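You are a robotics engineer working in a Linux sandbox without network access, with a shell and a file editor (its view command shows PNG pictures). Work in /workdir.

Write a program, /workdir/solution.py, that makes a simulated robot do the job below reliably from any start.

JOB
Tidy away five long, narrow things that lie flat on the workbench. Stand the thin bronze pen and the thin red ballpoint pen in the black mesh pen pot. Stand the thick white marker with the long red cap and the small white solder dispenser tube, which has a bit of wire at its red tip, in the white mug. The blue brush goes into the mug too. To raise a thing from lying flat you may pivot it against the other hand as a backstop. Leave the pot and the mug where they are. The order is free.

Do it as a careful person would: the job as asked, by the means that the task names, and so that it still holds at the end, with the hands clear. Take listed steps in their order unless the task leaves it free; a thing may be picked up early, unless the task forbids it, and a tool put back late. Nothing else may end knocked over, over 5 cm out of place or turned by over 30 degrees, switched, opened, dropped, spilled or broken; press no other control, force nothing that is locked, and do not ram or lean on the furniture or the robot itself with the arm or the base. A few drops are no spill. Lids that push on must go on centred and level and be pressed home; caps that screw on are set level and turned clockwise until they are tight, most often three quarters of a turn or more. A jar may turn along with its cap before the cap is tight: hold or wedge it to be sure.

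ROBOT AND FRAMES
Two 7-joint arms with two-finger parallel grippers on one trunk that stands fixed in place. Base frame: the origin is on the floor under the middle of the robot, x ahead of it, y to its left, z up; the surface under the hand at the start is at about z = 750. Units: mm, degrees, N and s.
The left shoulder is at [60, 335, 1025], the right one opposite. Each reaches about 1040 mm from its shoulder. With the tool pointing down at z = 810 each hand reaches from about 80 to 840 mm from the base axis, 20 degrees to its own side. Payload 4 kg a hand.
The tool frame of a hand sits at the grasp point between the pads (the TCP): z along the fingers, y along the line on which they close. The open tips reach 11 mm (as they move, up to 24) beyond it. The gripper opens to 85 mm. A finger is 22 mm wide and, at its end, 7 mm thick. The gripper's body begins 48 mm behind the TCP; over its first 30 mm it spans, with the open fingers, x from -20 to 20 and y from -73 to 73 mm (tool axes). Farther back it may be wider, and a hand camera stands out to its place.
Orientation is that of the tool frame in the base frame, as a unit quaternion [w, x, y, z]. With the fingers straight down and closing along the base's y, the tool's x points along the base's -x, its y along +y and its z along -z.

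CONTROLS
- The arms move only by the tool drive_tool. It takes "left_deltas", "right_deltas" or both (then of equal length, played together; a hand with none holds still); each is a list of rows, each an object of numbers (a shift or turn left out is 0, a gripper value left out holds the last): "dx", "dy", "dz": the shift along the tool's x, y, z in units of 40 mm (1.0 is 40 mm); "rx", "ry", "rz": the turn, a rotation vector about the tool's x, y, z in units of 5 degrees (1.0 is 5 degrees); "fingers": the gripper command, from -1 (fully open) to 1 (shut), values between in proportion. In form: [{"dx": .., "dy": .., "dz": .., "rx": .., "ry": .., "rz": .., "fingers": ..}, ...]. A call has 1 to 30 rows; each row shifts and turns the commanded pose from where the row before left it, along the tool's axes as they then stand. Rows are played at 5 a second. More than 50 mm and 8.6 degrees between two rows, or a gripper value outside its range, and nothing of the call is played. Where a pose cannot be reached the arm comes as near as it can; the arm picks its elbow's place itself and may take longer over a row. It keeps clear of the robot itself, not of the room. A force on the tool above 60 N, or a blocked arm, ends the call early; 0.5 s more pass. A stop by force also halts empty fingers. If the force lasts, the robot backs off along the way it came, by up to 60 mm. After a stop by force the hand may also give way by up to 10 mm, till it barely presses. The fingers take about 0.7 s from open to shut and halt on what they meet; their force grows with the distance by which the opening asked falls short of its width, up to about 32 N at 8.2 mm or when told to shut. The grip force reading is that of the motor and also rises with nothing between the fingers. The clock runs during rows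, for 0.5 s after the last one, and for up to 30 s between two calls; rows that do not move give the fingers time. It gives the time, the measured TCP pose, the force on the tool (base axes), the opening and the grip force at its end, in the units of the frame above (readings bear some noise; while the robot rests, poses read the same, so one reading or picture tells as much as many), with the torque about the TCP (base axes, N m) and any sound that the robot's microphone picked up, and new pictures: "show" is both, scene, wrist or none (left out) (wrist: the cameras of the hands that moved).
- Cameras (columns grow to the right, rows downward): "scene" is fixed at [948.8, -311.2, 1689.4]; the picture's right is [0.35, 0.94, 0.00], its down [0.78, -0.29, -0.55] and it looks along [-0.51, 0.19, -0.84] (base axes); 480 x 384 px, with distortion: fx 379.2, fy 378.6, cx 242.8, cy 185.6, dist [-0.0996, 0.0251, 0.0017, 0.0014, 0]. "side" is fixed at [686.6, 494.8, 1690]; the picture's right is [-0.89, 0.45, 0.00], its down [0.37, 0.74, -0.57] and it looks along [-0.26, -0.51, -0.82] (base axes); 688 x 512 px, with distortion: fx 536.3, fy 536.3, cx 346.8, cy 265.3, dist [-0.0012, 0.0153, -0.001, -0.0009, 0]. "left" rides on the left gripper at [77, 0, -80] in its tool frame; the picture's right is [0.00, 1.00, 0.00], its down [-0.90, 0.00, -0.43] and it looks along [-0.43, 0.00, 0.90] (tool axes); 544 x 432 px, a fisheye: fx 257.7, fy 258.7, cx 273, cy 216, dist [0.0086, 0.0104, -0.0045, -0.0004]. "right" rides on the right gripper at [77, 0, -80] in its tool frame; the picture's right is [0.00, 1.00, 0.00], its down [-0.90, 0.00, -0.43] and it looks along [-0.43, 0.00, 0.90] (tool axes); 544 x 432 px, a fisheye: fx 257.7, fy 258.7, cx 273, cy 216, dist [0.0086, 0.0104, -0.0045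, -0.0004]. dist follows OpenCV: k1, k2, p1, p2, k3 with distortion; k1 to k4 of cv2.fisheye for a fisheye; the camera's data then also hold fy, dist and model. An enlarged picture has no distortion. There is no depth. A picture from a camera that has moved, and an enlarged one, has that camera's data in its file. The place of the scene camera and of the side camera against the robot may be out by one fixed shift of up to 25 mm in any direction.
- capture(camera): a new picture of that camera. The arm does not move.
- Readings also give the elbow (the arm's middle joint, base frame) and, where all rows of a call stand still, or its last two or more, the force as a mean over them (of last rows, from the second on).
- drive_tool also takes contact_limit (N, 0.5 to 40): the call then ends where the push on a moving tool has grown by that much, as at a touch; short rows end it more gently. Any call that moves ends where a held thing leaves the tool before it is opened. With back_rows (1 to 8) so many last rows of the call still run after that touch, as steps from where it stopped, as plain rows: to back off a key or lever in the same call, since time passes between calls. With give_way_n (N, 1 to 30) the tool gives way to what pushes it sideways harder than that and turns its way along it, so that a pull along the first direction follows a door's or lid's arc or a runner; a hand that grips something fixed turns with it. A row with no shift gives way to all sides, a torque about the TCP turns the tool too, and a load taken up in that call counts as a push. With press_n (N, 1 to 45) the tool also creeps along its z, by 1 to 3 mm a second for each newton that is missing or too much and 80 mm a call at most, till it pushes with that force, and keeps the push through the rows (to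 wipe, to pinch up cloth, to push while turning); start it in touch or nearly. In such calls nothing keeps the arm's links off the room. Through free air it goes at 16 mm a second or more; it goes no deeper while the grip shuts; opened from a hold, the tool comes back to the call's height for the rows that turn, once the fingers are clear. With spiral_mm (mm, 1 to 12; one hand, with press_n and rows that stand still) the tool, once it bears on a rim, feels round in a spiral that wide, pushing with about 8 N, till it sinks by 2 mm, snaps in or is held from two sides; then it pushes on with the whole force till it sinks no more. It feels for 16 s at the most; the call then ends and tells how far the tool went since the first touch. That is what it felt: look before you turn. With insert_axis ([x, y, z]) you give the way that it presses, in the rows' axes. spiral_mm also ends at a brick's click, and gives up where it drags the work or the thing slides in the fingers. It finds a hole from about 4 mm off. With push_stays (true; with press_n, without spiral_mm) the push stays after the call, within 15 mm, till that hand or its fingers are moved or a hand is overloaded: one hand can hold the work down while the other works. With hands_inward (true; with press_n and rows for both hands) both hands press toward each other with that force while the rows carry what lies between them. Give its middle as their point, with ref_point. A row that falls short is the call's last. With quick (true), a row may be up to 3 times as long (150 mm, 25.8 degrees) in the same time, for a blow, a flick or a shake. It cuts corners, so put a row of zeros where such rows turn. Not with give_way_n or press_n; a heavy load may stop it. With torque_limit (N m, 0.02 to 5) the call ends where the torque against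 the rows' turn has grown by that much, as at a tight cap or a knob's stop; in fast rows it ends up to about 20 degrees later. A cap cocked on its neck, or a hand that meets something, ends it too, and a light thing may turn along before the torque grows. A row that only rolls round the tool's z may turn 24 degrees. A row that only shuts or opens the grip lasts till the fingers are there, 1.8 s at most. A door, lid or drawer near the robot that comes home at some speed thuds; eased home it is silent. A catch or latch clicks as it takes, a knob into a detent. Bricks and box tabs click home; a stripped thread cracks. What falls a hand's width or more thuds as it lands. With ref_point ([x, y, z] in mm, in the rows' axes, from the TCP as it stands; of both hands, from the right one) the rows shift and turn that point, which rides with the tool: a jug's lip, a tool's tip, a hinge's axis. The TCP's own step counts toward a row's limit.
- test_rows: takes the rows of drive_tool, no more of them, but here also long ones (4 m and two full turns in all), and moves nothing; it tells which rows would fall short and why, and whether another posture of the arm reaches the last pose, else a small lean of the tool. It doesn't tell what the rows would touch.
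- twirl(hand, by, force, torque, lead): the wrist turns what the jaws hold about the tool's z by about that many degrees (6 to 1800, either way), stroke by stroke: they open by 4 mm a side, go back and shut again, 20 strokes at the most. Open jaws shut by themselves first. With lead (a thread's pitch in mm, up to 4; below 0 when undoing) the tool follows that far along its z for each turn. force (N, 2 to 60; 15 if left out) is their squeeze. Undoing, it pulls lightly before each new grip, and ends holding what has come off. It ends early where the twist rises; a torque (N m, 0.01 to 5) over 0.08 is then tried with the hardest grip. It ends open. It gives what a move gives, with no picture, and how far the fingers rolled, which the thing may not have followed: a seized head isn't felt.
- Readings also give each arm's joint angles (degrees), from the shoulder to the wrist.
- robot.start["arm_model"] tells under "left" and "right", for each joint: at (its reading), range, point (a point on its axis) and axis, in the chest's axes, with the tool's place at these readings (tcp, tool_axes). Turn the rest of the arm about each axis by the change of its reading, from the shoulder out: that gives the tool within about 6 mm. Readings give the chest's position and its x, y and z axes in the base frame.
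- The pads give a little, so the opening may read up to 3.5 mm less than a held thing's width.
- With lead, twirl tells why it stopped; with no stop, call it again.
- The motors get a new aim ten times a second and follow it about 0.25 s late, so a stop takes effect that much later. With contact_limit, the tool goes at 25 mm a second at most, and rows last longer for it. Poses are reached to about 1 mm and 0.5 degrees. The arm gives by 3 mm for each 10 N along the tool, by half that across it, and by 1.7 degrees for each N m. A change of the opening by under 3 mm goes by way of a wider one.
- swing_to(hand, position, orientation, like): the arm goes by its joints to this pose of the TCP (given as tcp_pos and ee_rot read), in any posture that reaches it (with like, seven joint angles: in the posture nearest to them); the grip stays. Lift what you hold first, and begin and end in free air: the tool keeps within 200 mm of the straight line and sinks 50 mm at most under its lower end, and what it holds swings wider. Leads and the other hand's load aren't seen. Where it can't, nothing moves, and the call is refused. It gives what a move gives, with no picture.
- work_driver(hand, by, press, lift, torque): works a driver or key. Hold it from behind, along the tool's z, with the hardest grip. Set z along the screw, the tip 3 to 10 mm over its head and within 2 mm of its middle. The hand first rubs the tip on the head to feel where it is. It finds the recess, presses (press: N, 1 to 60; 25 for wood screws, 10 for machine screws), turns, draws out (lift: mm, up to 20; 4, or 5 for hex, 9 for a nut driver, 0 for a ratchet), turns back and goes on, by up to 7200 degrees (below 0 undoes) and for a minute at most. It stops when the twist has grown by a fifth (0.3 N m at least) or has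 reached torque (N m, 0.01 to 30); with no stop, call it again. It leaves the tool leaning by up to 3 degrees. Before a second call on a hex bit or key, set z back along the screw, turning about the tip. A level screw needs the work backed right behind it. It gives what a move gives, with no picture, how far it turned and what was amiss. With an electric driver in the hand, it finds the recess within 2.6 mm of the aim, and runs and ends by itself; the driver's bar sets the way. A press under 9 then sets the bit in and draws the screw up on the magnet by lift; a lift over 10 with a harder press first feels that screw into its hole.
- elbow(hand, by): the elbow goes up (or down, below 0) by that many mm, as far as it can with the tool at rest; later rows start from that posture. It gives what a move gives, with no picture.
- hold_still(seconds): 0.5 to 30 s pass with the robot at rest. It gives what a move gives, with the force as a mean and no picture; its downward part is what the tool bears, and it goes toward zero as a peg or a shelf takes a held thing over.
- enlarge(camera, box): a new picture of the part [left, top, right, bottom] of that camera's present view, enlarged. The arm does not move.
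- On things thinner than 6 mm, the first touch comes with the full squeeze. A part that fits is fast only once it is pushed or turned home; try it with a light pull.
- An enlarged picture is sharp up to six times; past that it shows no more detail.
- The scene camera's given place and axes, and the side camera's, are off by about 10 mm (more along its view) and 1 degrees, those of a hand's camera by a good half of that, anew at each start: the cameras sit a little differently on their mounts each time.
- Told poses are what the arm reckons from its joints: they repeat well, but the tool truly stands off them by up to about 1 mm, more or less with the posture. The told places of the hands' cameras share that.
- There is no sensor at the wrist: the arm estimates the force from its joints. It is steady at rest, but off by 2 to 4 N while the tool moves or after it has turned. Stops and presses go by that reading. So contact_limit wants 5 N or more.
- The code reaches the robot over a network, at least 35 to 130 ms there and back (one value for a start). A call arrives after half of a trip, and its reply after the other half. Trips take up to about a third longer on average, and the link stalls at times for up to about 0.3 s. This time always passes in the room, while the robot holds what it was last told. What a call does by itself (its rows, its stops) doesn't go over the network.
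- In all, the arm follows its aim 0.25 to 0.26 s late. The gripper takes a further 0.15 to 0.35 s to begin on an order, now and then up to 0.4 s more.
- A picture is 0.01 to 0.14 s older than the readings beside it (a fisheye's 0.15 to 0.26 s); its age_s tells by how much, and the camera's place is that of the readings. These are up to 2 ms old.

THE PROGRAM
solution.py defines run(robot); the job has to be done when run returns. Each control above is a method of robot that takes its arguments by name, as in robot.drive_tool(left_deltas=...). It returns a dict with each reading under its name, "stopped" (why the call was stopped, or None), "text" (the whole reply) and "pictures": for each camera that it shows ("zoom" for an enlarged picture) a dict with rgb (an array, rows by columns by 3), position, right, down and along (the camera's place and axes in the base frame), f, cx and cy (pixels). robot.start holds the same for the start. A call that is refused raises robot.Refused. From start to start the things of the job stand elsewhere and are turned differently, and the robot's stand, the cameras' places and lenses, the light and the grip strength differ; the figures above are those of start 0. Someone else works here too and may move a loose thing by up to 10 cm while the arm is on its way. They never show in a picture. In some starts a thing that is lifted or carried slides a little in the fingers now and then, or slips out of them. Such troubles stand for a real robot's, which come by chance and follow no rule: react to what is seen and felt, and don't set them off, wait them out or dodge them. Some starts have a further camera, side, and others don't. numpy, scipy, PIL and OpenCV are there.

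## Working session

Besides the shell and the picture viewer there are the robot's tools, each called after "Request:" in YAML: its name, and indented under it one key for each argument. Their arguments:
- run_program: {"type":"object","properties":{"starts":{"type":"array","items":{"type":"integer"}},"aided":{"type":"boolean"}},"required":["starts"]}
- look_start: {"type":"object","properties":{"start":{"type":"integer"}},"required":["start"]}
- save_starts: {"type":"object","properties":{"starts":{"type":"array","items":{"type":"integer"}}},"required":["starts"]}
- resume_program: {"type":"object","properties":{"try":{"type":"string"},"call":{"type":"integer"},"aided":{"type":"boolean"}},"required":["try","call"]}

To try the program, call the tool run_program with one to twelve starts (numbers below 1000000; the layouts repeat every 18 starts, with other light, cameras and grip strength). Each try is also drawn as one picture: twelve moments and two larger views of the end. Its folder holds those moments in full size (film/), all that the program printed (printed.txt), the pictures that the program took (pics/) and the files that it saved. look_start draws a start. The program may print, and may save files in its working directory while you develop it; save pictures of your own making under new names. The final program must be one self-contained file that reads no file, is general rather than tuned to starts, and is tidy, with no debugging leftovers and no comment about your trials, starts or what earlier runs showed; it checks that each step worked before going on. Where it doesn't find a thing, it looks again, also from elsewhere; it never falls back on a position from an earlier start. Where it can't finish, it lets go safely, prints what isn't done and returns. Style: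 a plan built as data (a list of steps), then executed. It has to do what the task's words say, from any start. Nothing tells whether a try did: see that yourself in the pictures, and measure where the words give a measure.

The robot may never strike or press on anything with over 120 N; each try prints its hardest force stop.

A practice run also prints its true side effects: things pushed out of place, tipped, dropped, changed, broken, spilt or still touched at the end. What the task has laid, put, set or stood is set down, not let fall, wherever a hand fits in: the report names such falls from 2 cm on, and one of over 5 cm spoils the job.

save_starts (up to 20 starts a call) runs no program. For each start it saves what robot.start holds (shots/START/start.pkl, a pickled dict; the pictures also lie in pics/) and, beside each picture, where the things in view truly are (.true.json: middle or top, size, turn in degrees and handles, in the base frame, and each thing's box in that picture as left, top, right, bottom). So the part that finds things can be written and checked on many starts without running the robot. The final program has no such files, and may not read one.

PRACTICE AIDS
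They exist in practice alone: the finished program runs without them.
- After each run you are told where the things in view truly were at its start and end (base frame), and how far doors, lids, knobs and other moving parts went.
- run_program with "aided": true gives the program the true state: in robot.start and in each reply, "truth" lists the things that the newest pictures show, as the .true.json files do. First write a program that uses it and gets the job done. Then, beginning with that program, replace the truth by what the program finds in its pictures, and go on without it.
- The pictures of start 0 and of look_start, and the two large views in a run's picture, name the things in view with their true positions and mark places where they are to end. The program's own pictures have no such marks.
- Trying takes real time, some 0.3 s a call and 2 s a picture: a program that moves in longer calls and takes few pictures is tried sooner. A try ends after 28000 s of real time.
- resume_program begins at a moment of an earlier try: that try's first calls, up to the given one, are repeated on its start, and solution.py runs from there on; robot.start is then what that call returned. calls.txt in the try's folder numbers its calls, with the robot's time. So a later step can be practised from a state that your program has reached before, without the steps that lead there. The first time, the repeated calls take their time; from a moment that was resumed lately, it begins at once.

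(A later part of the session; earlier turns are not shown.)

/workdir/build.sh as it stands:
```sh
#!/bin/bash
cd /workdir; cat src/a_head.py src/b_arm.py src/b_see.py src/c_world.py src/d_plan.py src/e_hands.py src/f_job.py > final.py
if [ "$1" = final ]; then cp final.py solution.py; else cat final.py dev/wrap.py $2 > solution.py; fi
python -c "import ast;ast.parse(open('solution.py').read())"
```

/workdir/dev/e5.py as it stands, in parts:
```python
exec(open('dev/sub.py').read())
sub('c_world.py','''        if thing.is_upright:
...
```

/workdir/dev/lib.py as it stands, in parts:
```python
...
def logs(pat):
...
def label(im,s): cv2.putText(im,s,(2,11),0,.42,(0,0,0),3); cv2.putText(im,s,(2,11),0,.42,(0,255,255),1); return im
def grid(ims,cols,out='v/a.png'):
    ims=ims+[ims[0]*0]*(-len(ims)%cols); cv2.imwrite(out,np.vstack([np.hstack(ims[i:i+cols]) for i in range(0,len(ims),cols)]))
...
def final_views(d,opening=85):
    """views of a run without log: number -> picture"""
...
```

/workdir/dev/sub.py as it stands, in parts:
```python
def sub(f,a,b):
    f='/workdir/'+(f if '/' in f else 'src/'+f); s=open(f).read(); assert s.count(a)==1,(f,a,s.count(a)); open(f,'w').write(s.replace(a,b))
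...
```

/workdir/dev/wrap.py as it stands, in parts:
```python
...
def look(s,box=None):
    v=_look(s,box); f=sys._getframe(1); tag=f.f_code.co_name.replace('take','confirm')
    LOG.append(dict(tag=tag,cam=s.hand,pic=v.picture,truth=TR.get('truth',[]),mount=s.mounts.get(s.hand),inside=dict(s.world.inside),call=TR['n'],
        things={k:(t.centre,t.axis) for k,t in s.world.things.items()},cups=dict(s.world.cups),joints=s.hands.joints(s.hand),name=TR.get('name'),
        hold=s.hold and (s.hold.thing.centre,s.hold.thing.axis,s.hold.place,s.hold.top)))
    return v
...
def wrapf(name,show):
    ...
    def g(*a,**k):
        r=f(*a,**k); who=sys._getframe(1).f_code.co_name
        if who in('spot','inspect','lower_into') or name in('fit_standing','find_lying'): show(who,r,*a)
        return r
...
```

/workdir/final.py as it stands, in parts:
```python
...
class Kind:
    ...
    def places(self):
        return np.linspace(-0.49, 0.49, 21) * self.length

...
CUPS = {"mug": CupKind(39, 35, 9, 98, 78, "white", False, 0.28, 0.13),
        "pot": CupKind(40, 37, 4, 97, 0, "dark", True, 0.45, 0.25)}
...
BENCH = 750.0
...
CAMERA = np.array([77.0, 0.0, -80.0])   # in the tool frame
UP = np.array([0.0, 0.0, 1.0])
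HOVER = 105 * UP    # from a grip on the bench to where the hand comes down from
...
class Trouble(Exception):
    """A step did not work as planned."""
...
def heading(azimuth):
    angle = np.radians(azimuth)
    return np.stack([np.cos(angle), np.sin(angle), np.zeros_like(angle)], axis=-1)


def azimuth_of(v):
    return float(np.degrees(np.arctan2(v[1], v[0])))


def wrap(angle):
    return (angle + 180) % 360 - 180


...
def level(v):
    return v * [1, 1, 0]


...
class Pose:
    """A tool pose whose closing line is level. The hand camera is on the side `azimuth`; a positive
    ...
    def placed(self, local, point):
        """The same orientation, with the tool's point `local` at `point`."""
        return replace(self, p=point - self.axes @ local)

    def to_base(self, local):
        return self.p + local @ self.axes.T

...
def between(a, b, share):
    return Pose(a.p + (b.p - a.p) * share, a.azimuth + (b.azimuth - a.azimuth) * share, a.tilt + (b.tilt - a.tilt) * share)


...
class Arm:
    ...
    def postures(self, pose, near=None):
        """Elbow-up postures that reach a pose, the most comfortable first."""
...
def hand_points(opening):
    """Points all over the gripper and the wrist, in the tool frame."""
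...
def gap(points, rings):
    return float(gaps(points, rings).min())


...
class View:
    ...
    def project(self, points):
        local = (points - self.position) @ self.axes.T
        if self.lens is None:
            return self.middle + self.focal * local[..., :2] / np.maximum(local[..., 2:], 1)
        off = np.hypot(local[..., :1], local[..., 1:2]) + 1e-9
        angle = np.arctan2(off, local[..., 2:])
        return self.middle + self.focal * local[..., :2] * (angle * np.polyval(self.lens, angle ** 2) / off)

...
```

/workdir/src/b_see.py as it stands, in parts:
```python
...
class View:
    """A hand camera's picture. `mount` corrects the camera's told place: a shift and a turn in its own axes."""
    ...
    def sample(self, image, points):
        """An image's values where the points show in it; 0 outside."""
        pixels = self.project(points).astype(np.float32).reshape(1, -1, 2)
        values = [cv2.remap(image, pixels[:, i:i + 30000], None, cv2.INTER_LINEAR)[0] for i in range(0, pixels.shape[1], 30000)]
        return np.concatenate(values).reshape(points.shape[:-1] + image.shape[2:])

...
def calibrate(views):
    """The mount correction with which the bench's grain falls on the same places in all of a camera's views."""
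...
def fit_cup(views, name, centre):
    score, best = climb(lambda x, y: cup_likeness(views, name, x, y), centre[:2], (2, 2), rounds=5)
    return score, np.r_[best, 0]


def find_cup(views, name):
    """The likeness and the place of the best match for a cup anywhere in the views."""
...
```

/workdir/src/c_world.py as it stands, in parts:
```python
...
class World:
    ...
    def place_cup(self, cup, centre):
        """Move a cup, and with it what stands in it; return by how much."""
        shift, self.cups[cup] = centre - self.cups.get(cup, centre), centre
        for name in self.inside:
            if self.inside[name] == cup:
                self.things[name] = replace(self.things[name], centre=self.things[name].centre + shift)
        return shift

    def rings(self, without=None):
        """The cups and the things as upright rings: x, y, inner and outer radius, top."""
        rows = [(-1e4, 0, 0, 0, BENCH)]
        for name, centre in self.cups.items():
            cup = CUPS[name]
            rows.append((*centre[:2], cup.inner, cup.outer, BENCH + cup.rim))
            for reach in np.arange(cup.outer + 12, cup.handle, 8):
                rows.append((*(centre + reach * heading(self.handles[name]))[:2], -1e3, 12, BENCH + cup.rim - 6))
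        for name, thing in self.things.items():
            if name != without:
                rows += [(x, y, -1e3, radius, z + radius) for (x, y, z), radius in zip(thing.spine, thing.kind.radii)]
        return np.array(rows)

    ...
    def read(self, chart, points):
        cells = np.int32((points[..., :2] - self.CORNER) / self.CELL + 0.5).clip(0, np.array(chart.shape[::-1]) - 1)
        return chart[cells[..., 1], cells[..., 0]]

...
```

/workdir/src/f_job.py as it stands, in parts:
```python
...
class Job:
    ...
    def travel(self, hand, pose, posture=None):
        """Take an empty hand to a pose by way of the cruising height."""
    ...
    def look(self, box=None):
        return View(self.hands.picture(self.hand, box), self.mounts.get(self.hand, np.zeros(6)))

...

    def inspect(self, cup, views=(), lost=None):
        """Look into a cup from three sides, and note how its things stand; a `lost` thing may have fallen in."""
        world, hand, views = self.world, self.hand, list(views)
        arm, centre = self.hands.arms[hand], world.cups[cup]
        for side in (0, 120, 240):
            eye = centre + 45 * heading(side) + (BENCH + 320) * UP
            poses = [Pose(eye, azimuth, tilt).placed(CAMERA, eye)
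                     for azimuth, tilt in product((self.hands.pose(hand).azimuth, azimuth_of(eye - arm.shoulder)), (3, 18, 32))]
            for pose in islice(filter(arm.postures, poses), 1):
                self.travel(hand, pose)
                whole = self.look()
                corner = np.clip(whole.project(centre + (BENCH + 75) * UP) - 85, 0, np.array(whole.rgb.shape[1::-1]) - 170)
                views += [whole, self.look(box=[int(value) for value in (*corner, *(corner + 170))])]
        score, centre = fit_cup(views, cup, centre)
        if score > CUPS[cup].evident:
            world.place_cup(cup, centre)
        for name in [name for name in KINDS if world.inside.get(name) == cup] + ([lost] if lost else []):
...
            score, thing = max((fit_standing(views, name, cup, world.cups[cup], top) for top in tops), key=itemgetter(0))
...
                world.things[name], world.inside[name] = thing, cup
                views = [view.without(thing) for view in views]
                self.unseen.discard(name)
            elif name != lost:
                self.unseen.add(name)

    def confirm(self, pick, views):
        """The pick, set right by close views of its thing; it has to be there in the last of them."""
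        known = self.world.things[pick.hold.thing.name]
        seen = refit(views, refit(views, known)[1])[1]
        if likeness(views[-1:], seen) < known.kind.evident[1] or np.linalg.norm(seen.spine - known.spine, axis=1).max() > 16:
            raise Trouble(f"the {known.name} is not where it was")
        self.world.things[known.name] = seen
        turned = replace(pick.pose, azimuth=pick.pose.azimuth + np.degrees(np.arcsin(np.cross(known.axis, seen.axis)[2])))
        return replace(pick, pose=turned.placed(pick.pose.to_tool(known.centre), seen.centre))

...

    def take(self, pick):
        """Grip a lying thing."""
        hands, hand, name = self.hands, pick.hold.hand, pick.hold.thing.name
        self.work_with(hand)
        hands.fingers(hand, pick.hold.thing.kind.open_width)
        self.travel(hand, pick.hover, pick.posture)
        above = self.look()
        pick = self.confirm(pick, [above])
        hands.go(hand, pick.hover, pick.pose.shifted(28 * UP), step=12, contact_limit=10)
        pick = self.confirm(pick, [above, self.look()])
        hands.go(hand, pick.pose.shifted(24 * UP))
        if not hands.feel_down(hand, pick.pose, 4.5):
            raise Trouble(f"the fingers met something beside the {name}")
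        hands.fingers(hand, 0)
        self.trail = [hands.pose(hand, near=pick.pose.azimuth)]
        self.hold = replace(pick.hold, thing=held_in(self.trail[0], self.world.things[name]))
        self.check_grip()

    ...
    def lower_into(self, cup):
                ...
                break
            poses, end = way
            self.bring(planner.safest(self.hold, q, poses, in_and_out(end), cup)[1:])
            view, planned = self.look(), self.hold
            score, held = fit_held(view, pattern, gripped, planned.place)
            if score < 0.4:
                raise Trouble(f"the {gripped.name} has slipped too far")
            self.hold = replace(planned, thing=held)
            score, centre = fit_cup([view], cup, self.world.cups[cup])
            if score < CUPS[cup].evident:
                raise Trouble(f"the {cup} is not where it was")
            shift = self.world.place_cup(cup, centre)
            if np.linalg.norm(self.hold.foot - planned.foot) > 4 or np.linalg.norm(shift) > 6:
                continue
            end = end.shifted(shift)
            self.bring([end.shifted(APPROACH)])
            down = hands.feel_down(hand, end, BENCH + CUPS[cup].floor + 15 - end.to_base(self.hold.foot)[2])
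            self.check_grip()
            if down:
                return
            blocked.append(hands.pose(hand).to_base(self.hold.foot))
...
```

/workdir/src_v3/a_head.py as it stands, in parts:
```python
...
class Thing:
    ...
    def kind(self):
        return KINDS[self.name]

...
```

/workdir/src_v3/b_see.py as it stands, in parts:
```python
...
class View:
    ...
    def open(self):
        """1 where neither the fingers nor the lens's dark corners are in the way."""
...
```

View /workdir/v/a.png

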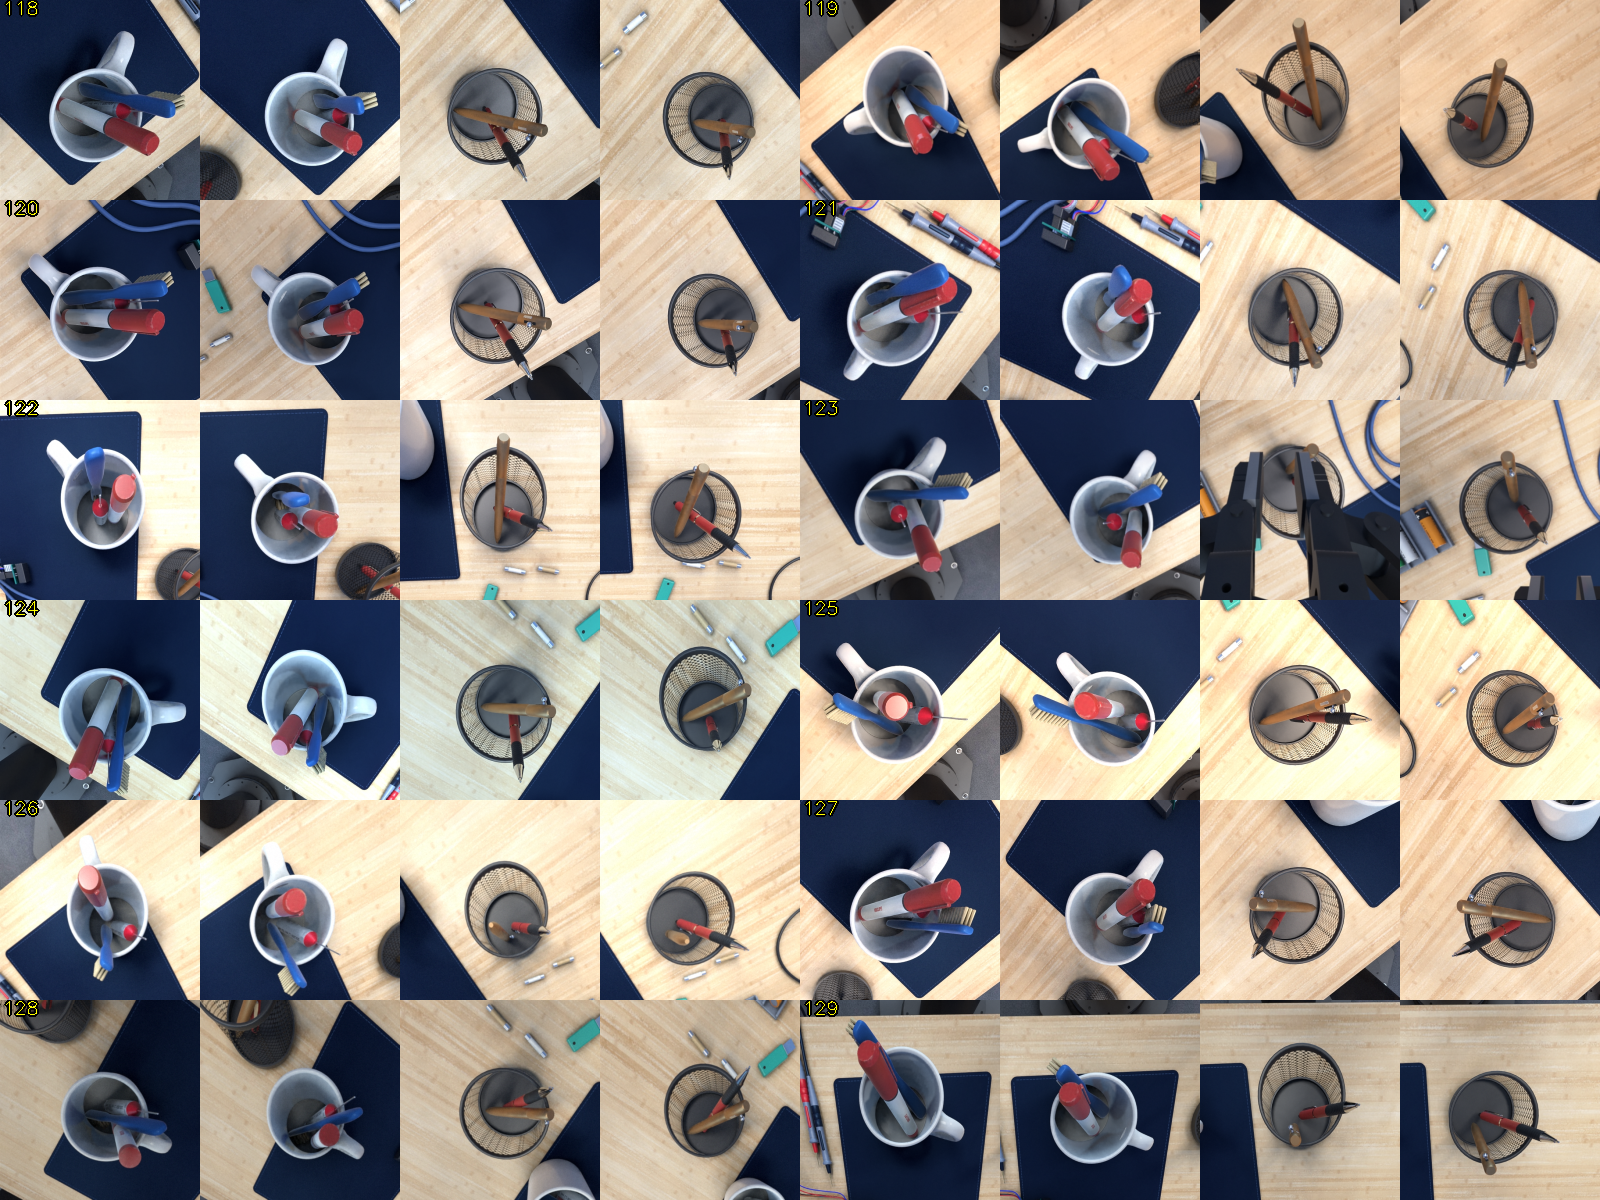

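View /workdir/runs/018_start120/film.png

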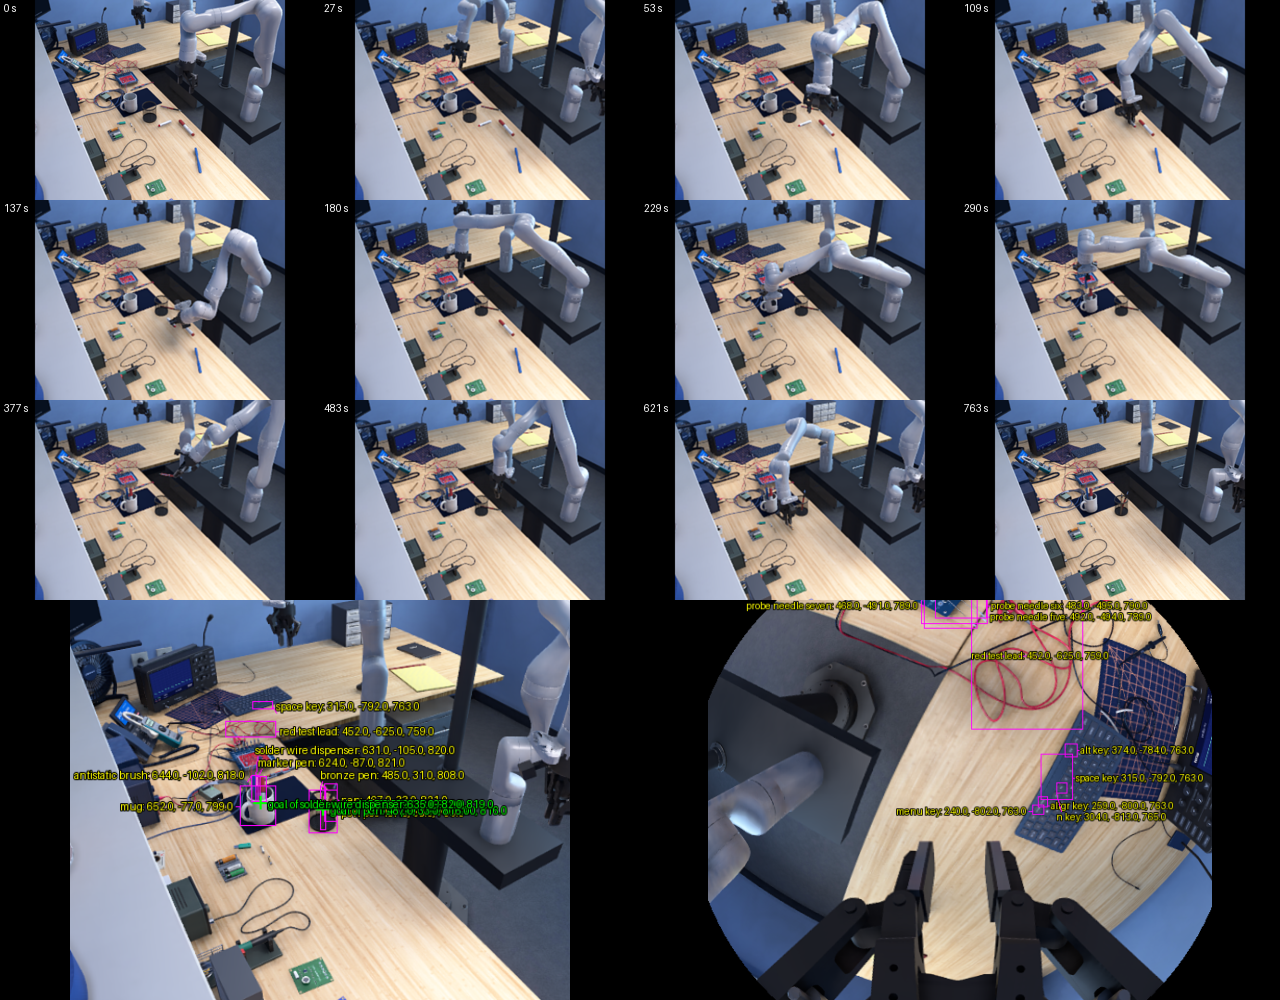

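```bash
cd /workdir; export OMP_NUM_THREADS=1; cat > dev/t57.py <<'E'
exec(open('dev/lib.py').read())
P=final_views('runs/018_start120',30); N=sorted(P)
for n in N[:7]: P[n]['opening']=85
M={'right':calibrate([View(P[n],np.zeros(6)) for n in N[:3]]),'left':calibrate([View(P[n],np.zeros(6)) for n in N[3:7]])}
old,new=np.array([576,51,0.]),np.array([487,33,0.]); R=np.array([(487,33,37,40,847.)]); ims=[]
for n in N[5:]:
    p=P[n]
    if p['zoom']: continue
    v=View(p,M[p['cam']]); g=gap(p['tcp']+hand_points(30)@p['tool'].T,R); s,c=find_cup([v],'pot')
    print(n,p['tcp'].round(),f'gap {g:.0f} old {fit_cup([v],"pot",old)[0]:.2f} new {fit_cup([v],"pot",new)[0]:.2f} find {s:.2f}',c[:2])
    if p['tcp'][2]<900 and len(ims)<40: ims.append(label(cv2.resize(p['rgb'][...,::-1],None,fx=.5,fy=.5,interpolation=cv2.INTER_AREA),str(n)))
    if n>235: break
grid(ims,6)
E
timeout 500 python dev/t57.py
```

```text
34 [ 591.  369. 1032.] gap 40 old 0.31 new 0.13 find 0.27 [844.  357.6]
37 [ 570.  109. 1032.] gap 40 old 0.51 new 0.00 find 0.51 [577.3  49.1]
43 [523. 139. 884.] gap 40 old 0.00 new 0.51 find 0.57 [493.3  44.1]
47 [524. 139. 806.] gap 6 old 0.00 new 0.32 find 0.40 [499.2  41.5]
69 [491. 190. 882.] gap 40 old 0.00 new 0.70 find 0.70 [489.3  34. ]
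73 [491. 191. 806.] gap 40 old 0.00 new 0.65 find 0.65 [489.8  36.1]
78 [491. 190. 778.] gap 40 old 0.00 new 0.31 find 0.33 [515.3 230.1]
84 [636. -80. 997.] gap 40 old 0.00 new 0.53 find 0.53 [490.2  33.4]
91 [643. -62. 994.] gap 40 old 0.00 new 0.56 find 0.56 [490.7  35.2]
96 [620. -42. 988.] gap 40 old 0.00 new 0.50 find 0.50 [491.8  35.4]
100 [553.  -3. 988.] gap 40 old 0.00 new 0.53 find 0.53 [490.2  31.5]
105 [553. -81. 988.] gap 40 old 0.00 new 0.47 find 0.47 [490.   32.1]
113 [441. 184. 883.] gap 40 old 0.00 new 0.00 find 0.18 [486.3 185.3]
117 [441. 182. 806.] gap 5 old 0.00 new 0.00 find 0.19 [404.1 143.3]
122 [441. 182. 778.] gap 1 old 0.00 new 0.00 find 0.29 [413.2 133.8]
128 [ 637.  -66. 1027.] gap 40 old 0.00 new 0.51 find 0.51 [491.2  33.6]
135 [ 645.  -42. 1020.] gap 40 old 0.00 new 0.53 find 0.53 [490.7  36.2]
139 [620. -42. 988.] gap 40 old 0.00 new 0.49 find 0.49 [490.   33.6]
144 [553.  -3. 988.] gap 40 old 0.00 new 0.51 find 0.52 [490.2  31.3]
148 [553. -81. 987.] gap 40 old 0.00 new 0.47 find 0.47 [490.6  31.2]
156 [501. 400. 883.] gap 40 old 0.00 new 0.00 find 0.29 [579.8 301.4]
160 [501. 398. 807.] gap 40 old 0.00 new 0.00 find 0.22 [502.6 343.2]
165 [502. 399. 779.] gap 40 old 0.00 new 0.00 find 0.32 [460.4 365.2]
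171 [ 655.  -74. 1037.] gap 40 old 0.00 new 0.49 find 0.50 [487.3  33.2]
178 [ 662.  -51. 1027.] gap 40 old 0.00 new 0.53 find 0.53 [489.6  35.2]
182 [621. -42. 987.] gap 40 old 0.00 new 0.52 find 0.51 [492.8  33.4]
186 [554.  -3. 987.] gap 40 old 0.00 new 0.52 find 0.52 [489.9  31.1]
190 [554. -81. 987.] gap 40 old 0.00 new 0.48 find 0.48 [490.3  30.7]
198 [404.  61. 884.] gap 29 old 0.16 new 0.66 find 0.66 [490.3  34.2]
201 [403.  61. 806.] gap 18 old 0.15 new 0.73 find 0.73 [486.9  34.3]
207 [402.  62. 778.] gap 18 old 0.20 new 0.44 find 0.44 [488.8  33.7]
213 [ 579.   61. 1011.] gap 40 old 0.00 new 0.70 find 0.70 [491.4  35.6]
226 [ 370.  189. 1032.] gap 40 old 0.00 new 0.67 find 0.67 [489.7  32.9]
230 [ 391.  449. 1031.] gap 40 old 0.00 new 0.00 find 0.23 [359.9 298.9]
234 [ 590.  369. 1031.] gap 40 old 0.00 new 0.00 find 0.26 [848.3 356.9]
237 [ 570.  109. 1032.] gap 40 old 0.00 new 0.48 find 0.48 [490.9  34.9]
```

View /workdir/v/a.png

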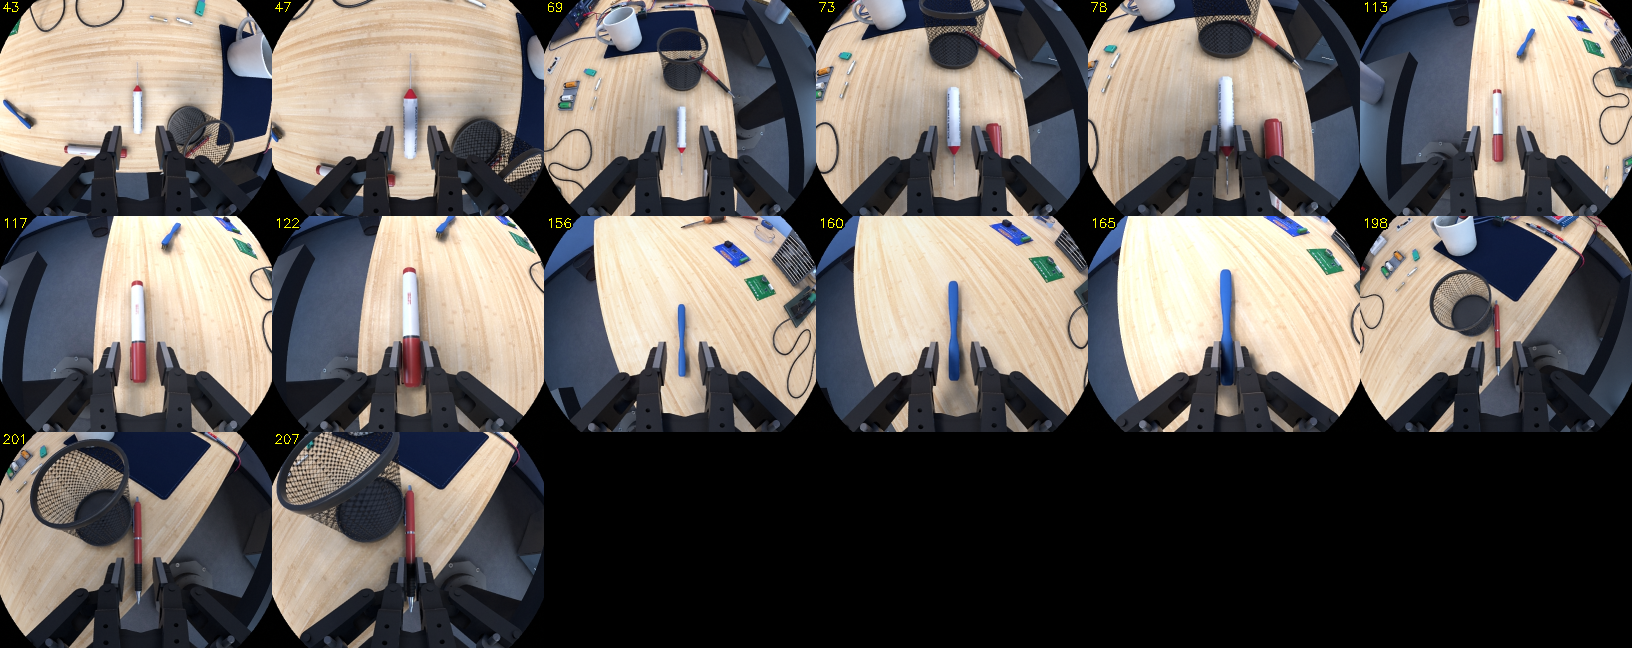

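```bash
cd /workdir; export OMP_NUM_THREADS=1; cat > dev/t58.py <<'E'
exec(open('dev/lib.py').read())
R=[]; rng=np.random.default_rng(0)
for name,L in logs(sys.argv[1]):
    for e in L:
        p=e['pic']
        if e['tag']=='confirm' and p['tcp'][2]>860:
            v=View(p,e['view'].mount); pts=p['tcp']-HOVER+hand_points(30)@p['tool'].T; pts=pts[pts[:,2]<BENCH+160]
            for c,ce in e['cups'].items():
                rim=ce+39*heading(np.arange(0,360,12.))+(BENCH+97)*UP; foot=rim-95*UP
                vis=min(v.sample(v.visible,rim).mean(),v.sample(v.visible,foot).mean())
                s,q=fit_cup([v],c,ce); off=max(fit_cup([v],c,ce+rng.uniform(30,100)*heading(rng.uniform(0,360)))[0] for _ in range(2))
                R.append((name,c,vis,s,np.linalg.norm(q-ce),off,np.linalg.norm(level(pts-ce),axis=1).min()-40,np.linalg.norm(level(v.position-ce)),e['name']))
pickle.dump(R,open(sys.argv[2],'wb'))
E
timeout 570 python dev/t58.py 'runs/01[012]*' /tmp/a.pkl & timeout 570 python dev/t58.py 'runs/01[34]*' /tmp/b.pkl; wait; python - <<'E'
import pickle,numpy as np
R=pickle.load(open('/tmp/a.pkl','rb'))+pickle.load(open('/tmp/b.pkl','rb'))
print(len(R)//2,'grips')
for c in('mug','pot'):
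    A=np.array([r[2:8] for r in R if r[1]==c]); N=A[A[:,4]<110]
    print(c,'near',len(N))
    for a,b in((0,.2),(.2,.5),(.5,.8),(.8,.95),(.95,1.1)):
        B=N[(N[:,0]>=a)&(N[:,0]<b)]
        if len(B): print(f'  vis {a}-{b} n {len(B)} score',np.percentile(B[:,1],[0,10,50]).round(2),'shift',np.percentile(B[:,2],[50,90,100]).round(1),'off',B[:,3].max().round(2))
E
```

```text
164 grips
mug near 29
  vis 0-0.2 n 20 score [0. 0. 0.] shift [0.  0.  8.5] off 0.02
  vis 0.2-0.5 n 3 score [0.23 0.23 0.24] shift [1.3 2.2 2.5] off 0.1
  vis 0.5-0.8 n 4 score [0.32 0.33 0.36] shift [1.3 2.3 2.7] off 0.13
  vis 0.8-0.95 n 1 score [0.43 0.43 0.43] shift [1.2 1.2 1.2] off 0.21
  vis 0.95-1.1 n 1 score [0.62 0.62 0.62] shift [1.6 1.6 1.6] off 0.04
pot near 97
  vis 0-0.2 n 31 score [0. 0. 0.] shift [0.  5.1 7.3] off 0.28
  vis 0.2-0.5 n 12 score [0.42 0.44 0.51] shift [4.4 6.2 7.9] off 0.26
  vis 0.5-0.8 n 11 score [0.47 0.52 0.63] shift [4.  5.4 6.6] off 0.3
  vis 0.8-0.95 n 4 score [0.69 0.69 0.71] shift [2.  3.8 4.2] off 0.21
  vis 0.95-1.1 n 39 score [0.58 0.68 0.73] shift [2.6 5.2 6.3] off 0.29
```

```bash
cd /workdir; cp solution.py solution_v5.py; cat > dev/e7.py <<'E'
exec(open('dev/sub.py').read())
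between('f_job.py','    def inspect(self','        score, centre = fit_cup(views, cup, centre)','''    def look_down_on(self, point):
        """A view from over a point of the bench; None if the hand can't get there."""
        hand, arm = self.hand, self.hands.arms[self.hand]
        for azimuth, tilt in product((self.hands.pose(hand).azimuth, azimuth_of(point - arm.shoulder)), (3, 18, 32)):
            eye = point + (BENCH + 320) * UP - 3 * (tilt - 3) * heading(azimuth)
            pose = Pose(eye, azimuth, tilt).placed(CAMERA, eye)
            if arm.postures(pose):
                self.travel(hand, pose)
                return self.look()
        return None

    def inspect(self, cup, views=(), lost=None):
        """Look into a cup from three sides, and note how its things stand; a `lost` thing may have fallen in."""
        world, centre, views = self.world, self.world.cups[cup], list(views)
        for side in (0, 120, 240):
            whole = self.look_down_on(centre + 45 * heading(side))
            if whole:
                corner = np.clip(whole.project(centre + (BENCH + 75) * UP) - 85, 0, np.array(whole.rgb.shape[1::-1]) - 170)
                views += [whole, self.look(box=[int(value) for value in (*corner, *(corner + 170))])]
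''')
sub('f_job.py','''    def confirm(self, pick, views):''','''    def confirm_cup(self, cup, view):
        """Set a cup's place right by a view from over it, in which it has to be there; return by how much."""
        score, centre = fit_cup([view], cup, self.world.cups[cup])
        if score < CUPS[cup].evident:
            raise Trouble(f"the {cup} is not where it was")
        return self.world.place_cup(cup, centre)

    def confirm(self, pick, views):''')
between('f_job.py','            score, centre = fit_cup([view], cup, self.world.cups[cup])\n            if score < CUPS[cup].evident:\n                raise','            if np.linalg.norm(self.hold.foot','''            shift = self.confirm_cup(cup, view)
''')
sub('f_job.py','''    def take(self, pick):''','''    def come_over(self, pick):
        """Bring the hand over a pick, and return its view from there. A nearby cup that this view doesn't show
        in its place is checked from above, lest the hand come down on it."""
        self.travel(self.hand, pick.hover, pick.posture)
        view, points = self.look(), pick.pose.to_base(hand_points(pick.hold.thing.kind.open_width))
        doubtful = [cup for cup in self.world.cups_near(points) if fit_cup([view], cup, self.world.cups[cup])[0] < CUPS[cup].evident]
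        if not doubtful:
            return view
        for cup in doubtful:
            view = self.look_down_on(self.world.cups[cup])
            if view:
                self.confirm_cup(cup, view)
        self.travel(self.hand, pick.hover, pick.posture)
        return self.look()

    def take(self, pick):''')
sub('f_job.py','''        self.travel(hand, pick.hover, pick.posture)
        above = self.look()
''','''        above = self.come_over(pick)
''')
sub('f_job.py','"""Grip a lying thing."""','"""Grip a thing on the bench."""')
sub('c_world.py','''    def rings(self, without=None):''','''    def cups_near(self, points):
        """The cups that would be in the way of these points if they stood a hand's width from their places."""
        low = points[points[:, 2] < BENCH + 160]
        return [cup for cup, centre in self.cups.items() if np.linalg.norm(level(low - centre), axis=1).min() < CUPS[cup].outer + 110]

    def rings(self, without=None):''')
sub('dev/wrap.py',".replace('take','confirm')",".replace('take','confirm').replace('come_over','confirm').replace('look_down_on','inspect')")
sub('dev/wrap.py',"('spot','inspect','lower_into')","('spot','inspect','lower_into','confirm_cup','come_over')")
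E
python dev/e7.py; ./build.sh dev; awk 'length>140' final.py | wc -l; sed -n '/def look_down_on/,/def check_grip/p' src/f_job.py | head -50; sed -n '/view, planned = /,/end = end.shifted/p' src/f_job.py
```

```text
0
    def look_down_on(self, point):
        """A view from over a point of the bench; None if the hand can't get there."""
        hand, arm = self.hand, self.hands.arms[self.hand]
        for azimuth, tilt in product((self.hands.pose(hand).azimuth, azimuth_of(point - arm.shoulder)), (3, 18, 32)):
            eye = point + (BENCH + 320) * UP - 3 * (tilt - 3) * heading(azimuth)
            pose = Pose(eye, azimuth, tilt).placed(CAMERA, eye)
            if arm.postures(pose):
                self.travel(hand, pose)
                return self.look()
        return None

    def inspect(self, cup, views=(), lost=None):
        """Look into a cup from three sides, and note how its things stand; a `lost` thing may have fallen in."""
        world, centre, views = self.world, self.world.cups[cup], list(views)
        for side in (0, 120, 240):
            whole = self.look_down_on(centre + 45 * heading(side))
            if whole:
                corner = np.clip(whole.project(centre + (BENCH + 75) * UP) - 85, 0, np.array(whole.rgb.shape[1::-1]) - 170)
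                views += [whole, self.look(box=[int(value) for value in (*corner, *(corner + 170))])]
        score, centre = fit_cup(views, cup, centre)
        if score > CUPS[cup].evident:
            world.place_cup(cup, centre)
        for name in [name for name in KINDS if world.inside.get(name) == cup] + ([lost] if lost else []):
            tops = set(KINDS[name].tops) if name == lost else (np.sign(world.things[name].axis[2]),)
            score, thing = max((fit_standing(views, name, cup, world.cups[cup], top) for top in tops), key=itemgetter(0))
            if score > CUPS[cup].filled + 0.11 * (name == lost):
                world.things[name], world.inside[name] = thing, cup
                views = [view.without(thing) for view in views]
                self.unseen.discard(name)
            elif name != lost:
                self.unseen.add(name)

    def confirm_cup(self, cup, view):
        """Set a cup's place right by a view from over it, in which it has to be there; return by how much."""
        score, centre = fit_cup([view], cup, self.world.cups[cup])
        if score < CUPS[cup].evident:
            raise Trouble(f"the {cup} is not where it was")
        return self.world.place_cup(cup, centre)

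    def confirm(self, pick, views):
        """The pick, set right by close views of its thing; it has to be there in the last of them."""
        known = self.world.things[pick.hold.thing.name]
        seen = refit(views, refit(views, known)[1])[1]
        if likeness(views[-1:], seen) < known.kind.evident[1] or np.linalg.norm(seen.spine - known.spine, axis=1).max() > 16:
            raise Trouble(f"the {known.name} is not where it was")
        self.world.things[known.name] = seen
        turned = replace(pick.pose, azimuth=pick.pose.azimuth + np.degrees(np.arcsin(np.cross(known.axis, seen.axis)[2])))
        return replace(pick, pose=turned.placed(pick.pose.to_tool(known.centre), seen.centre))

    # ---- handling
            view, planned = self.look(), self.hold
            score, held = fit_held(view, pattern, gripped, planned.place)
            if score < 0.4:
                raise Trouble(f"the {gripped.name} has slipped too far")
            self.hold = replace(planned, thing=held)
            shift = self.confirm_cup(cup, view)
            if np.linalg.norm(self.hold.foot - planned.foot) > 4 or np.linalg.norm(shift) > 6:
                continue
            end = end.shifted(shift)
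```

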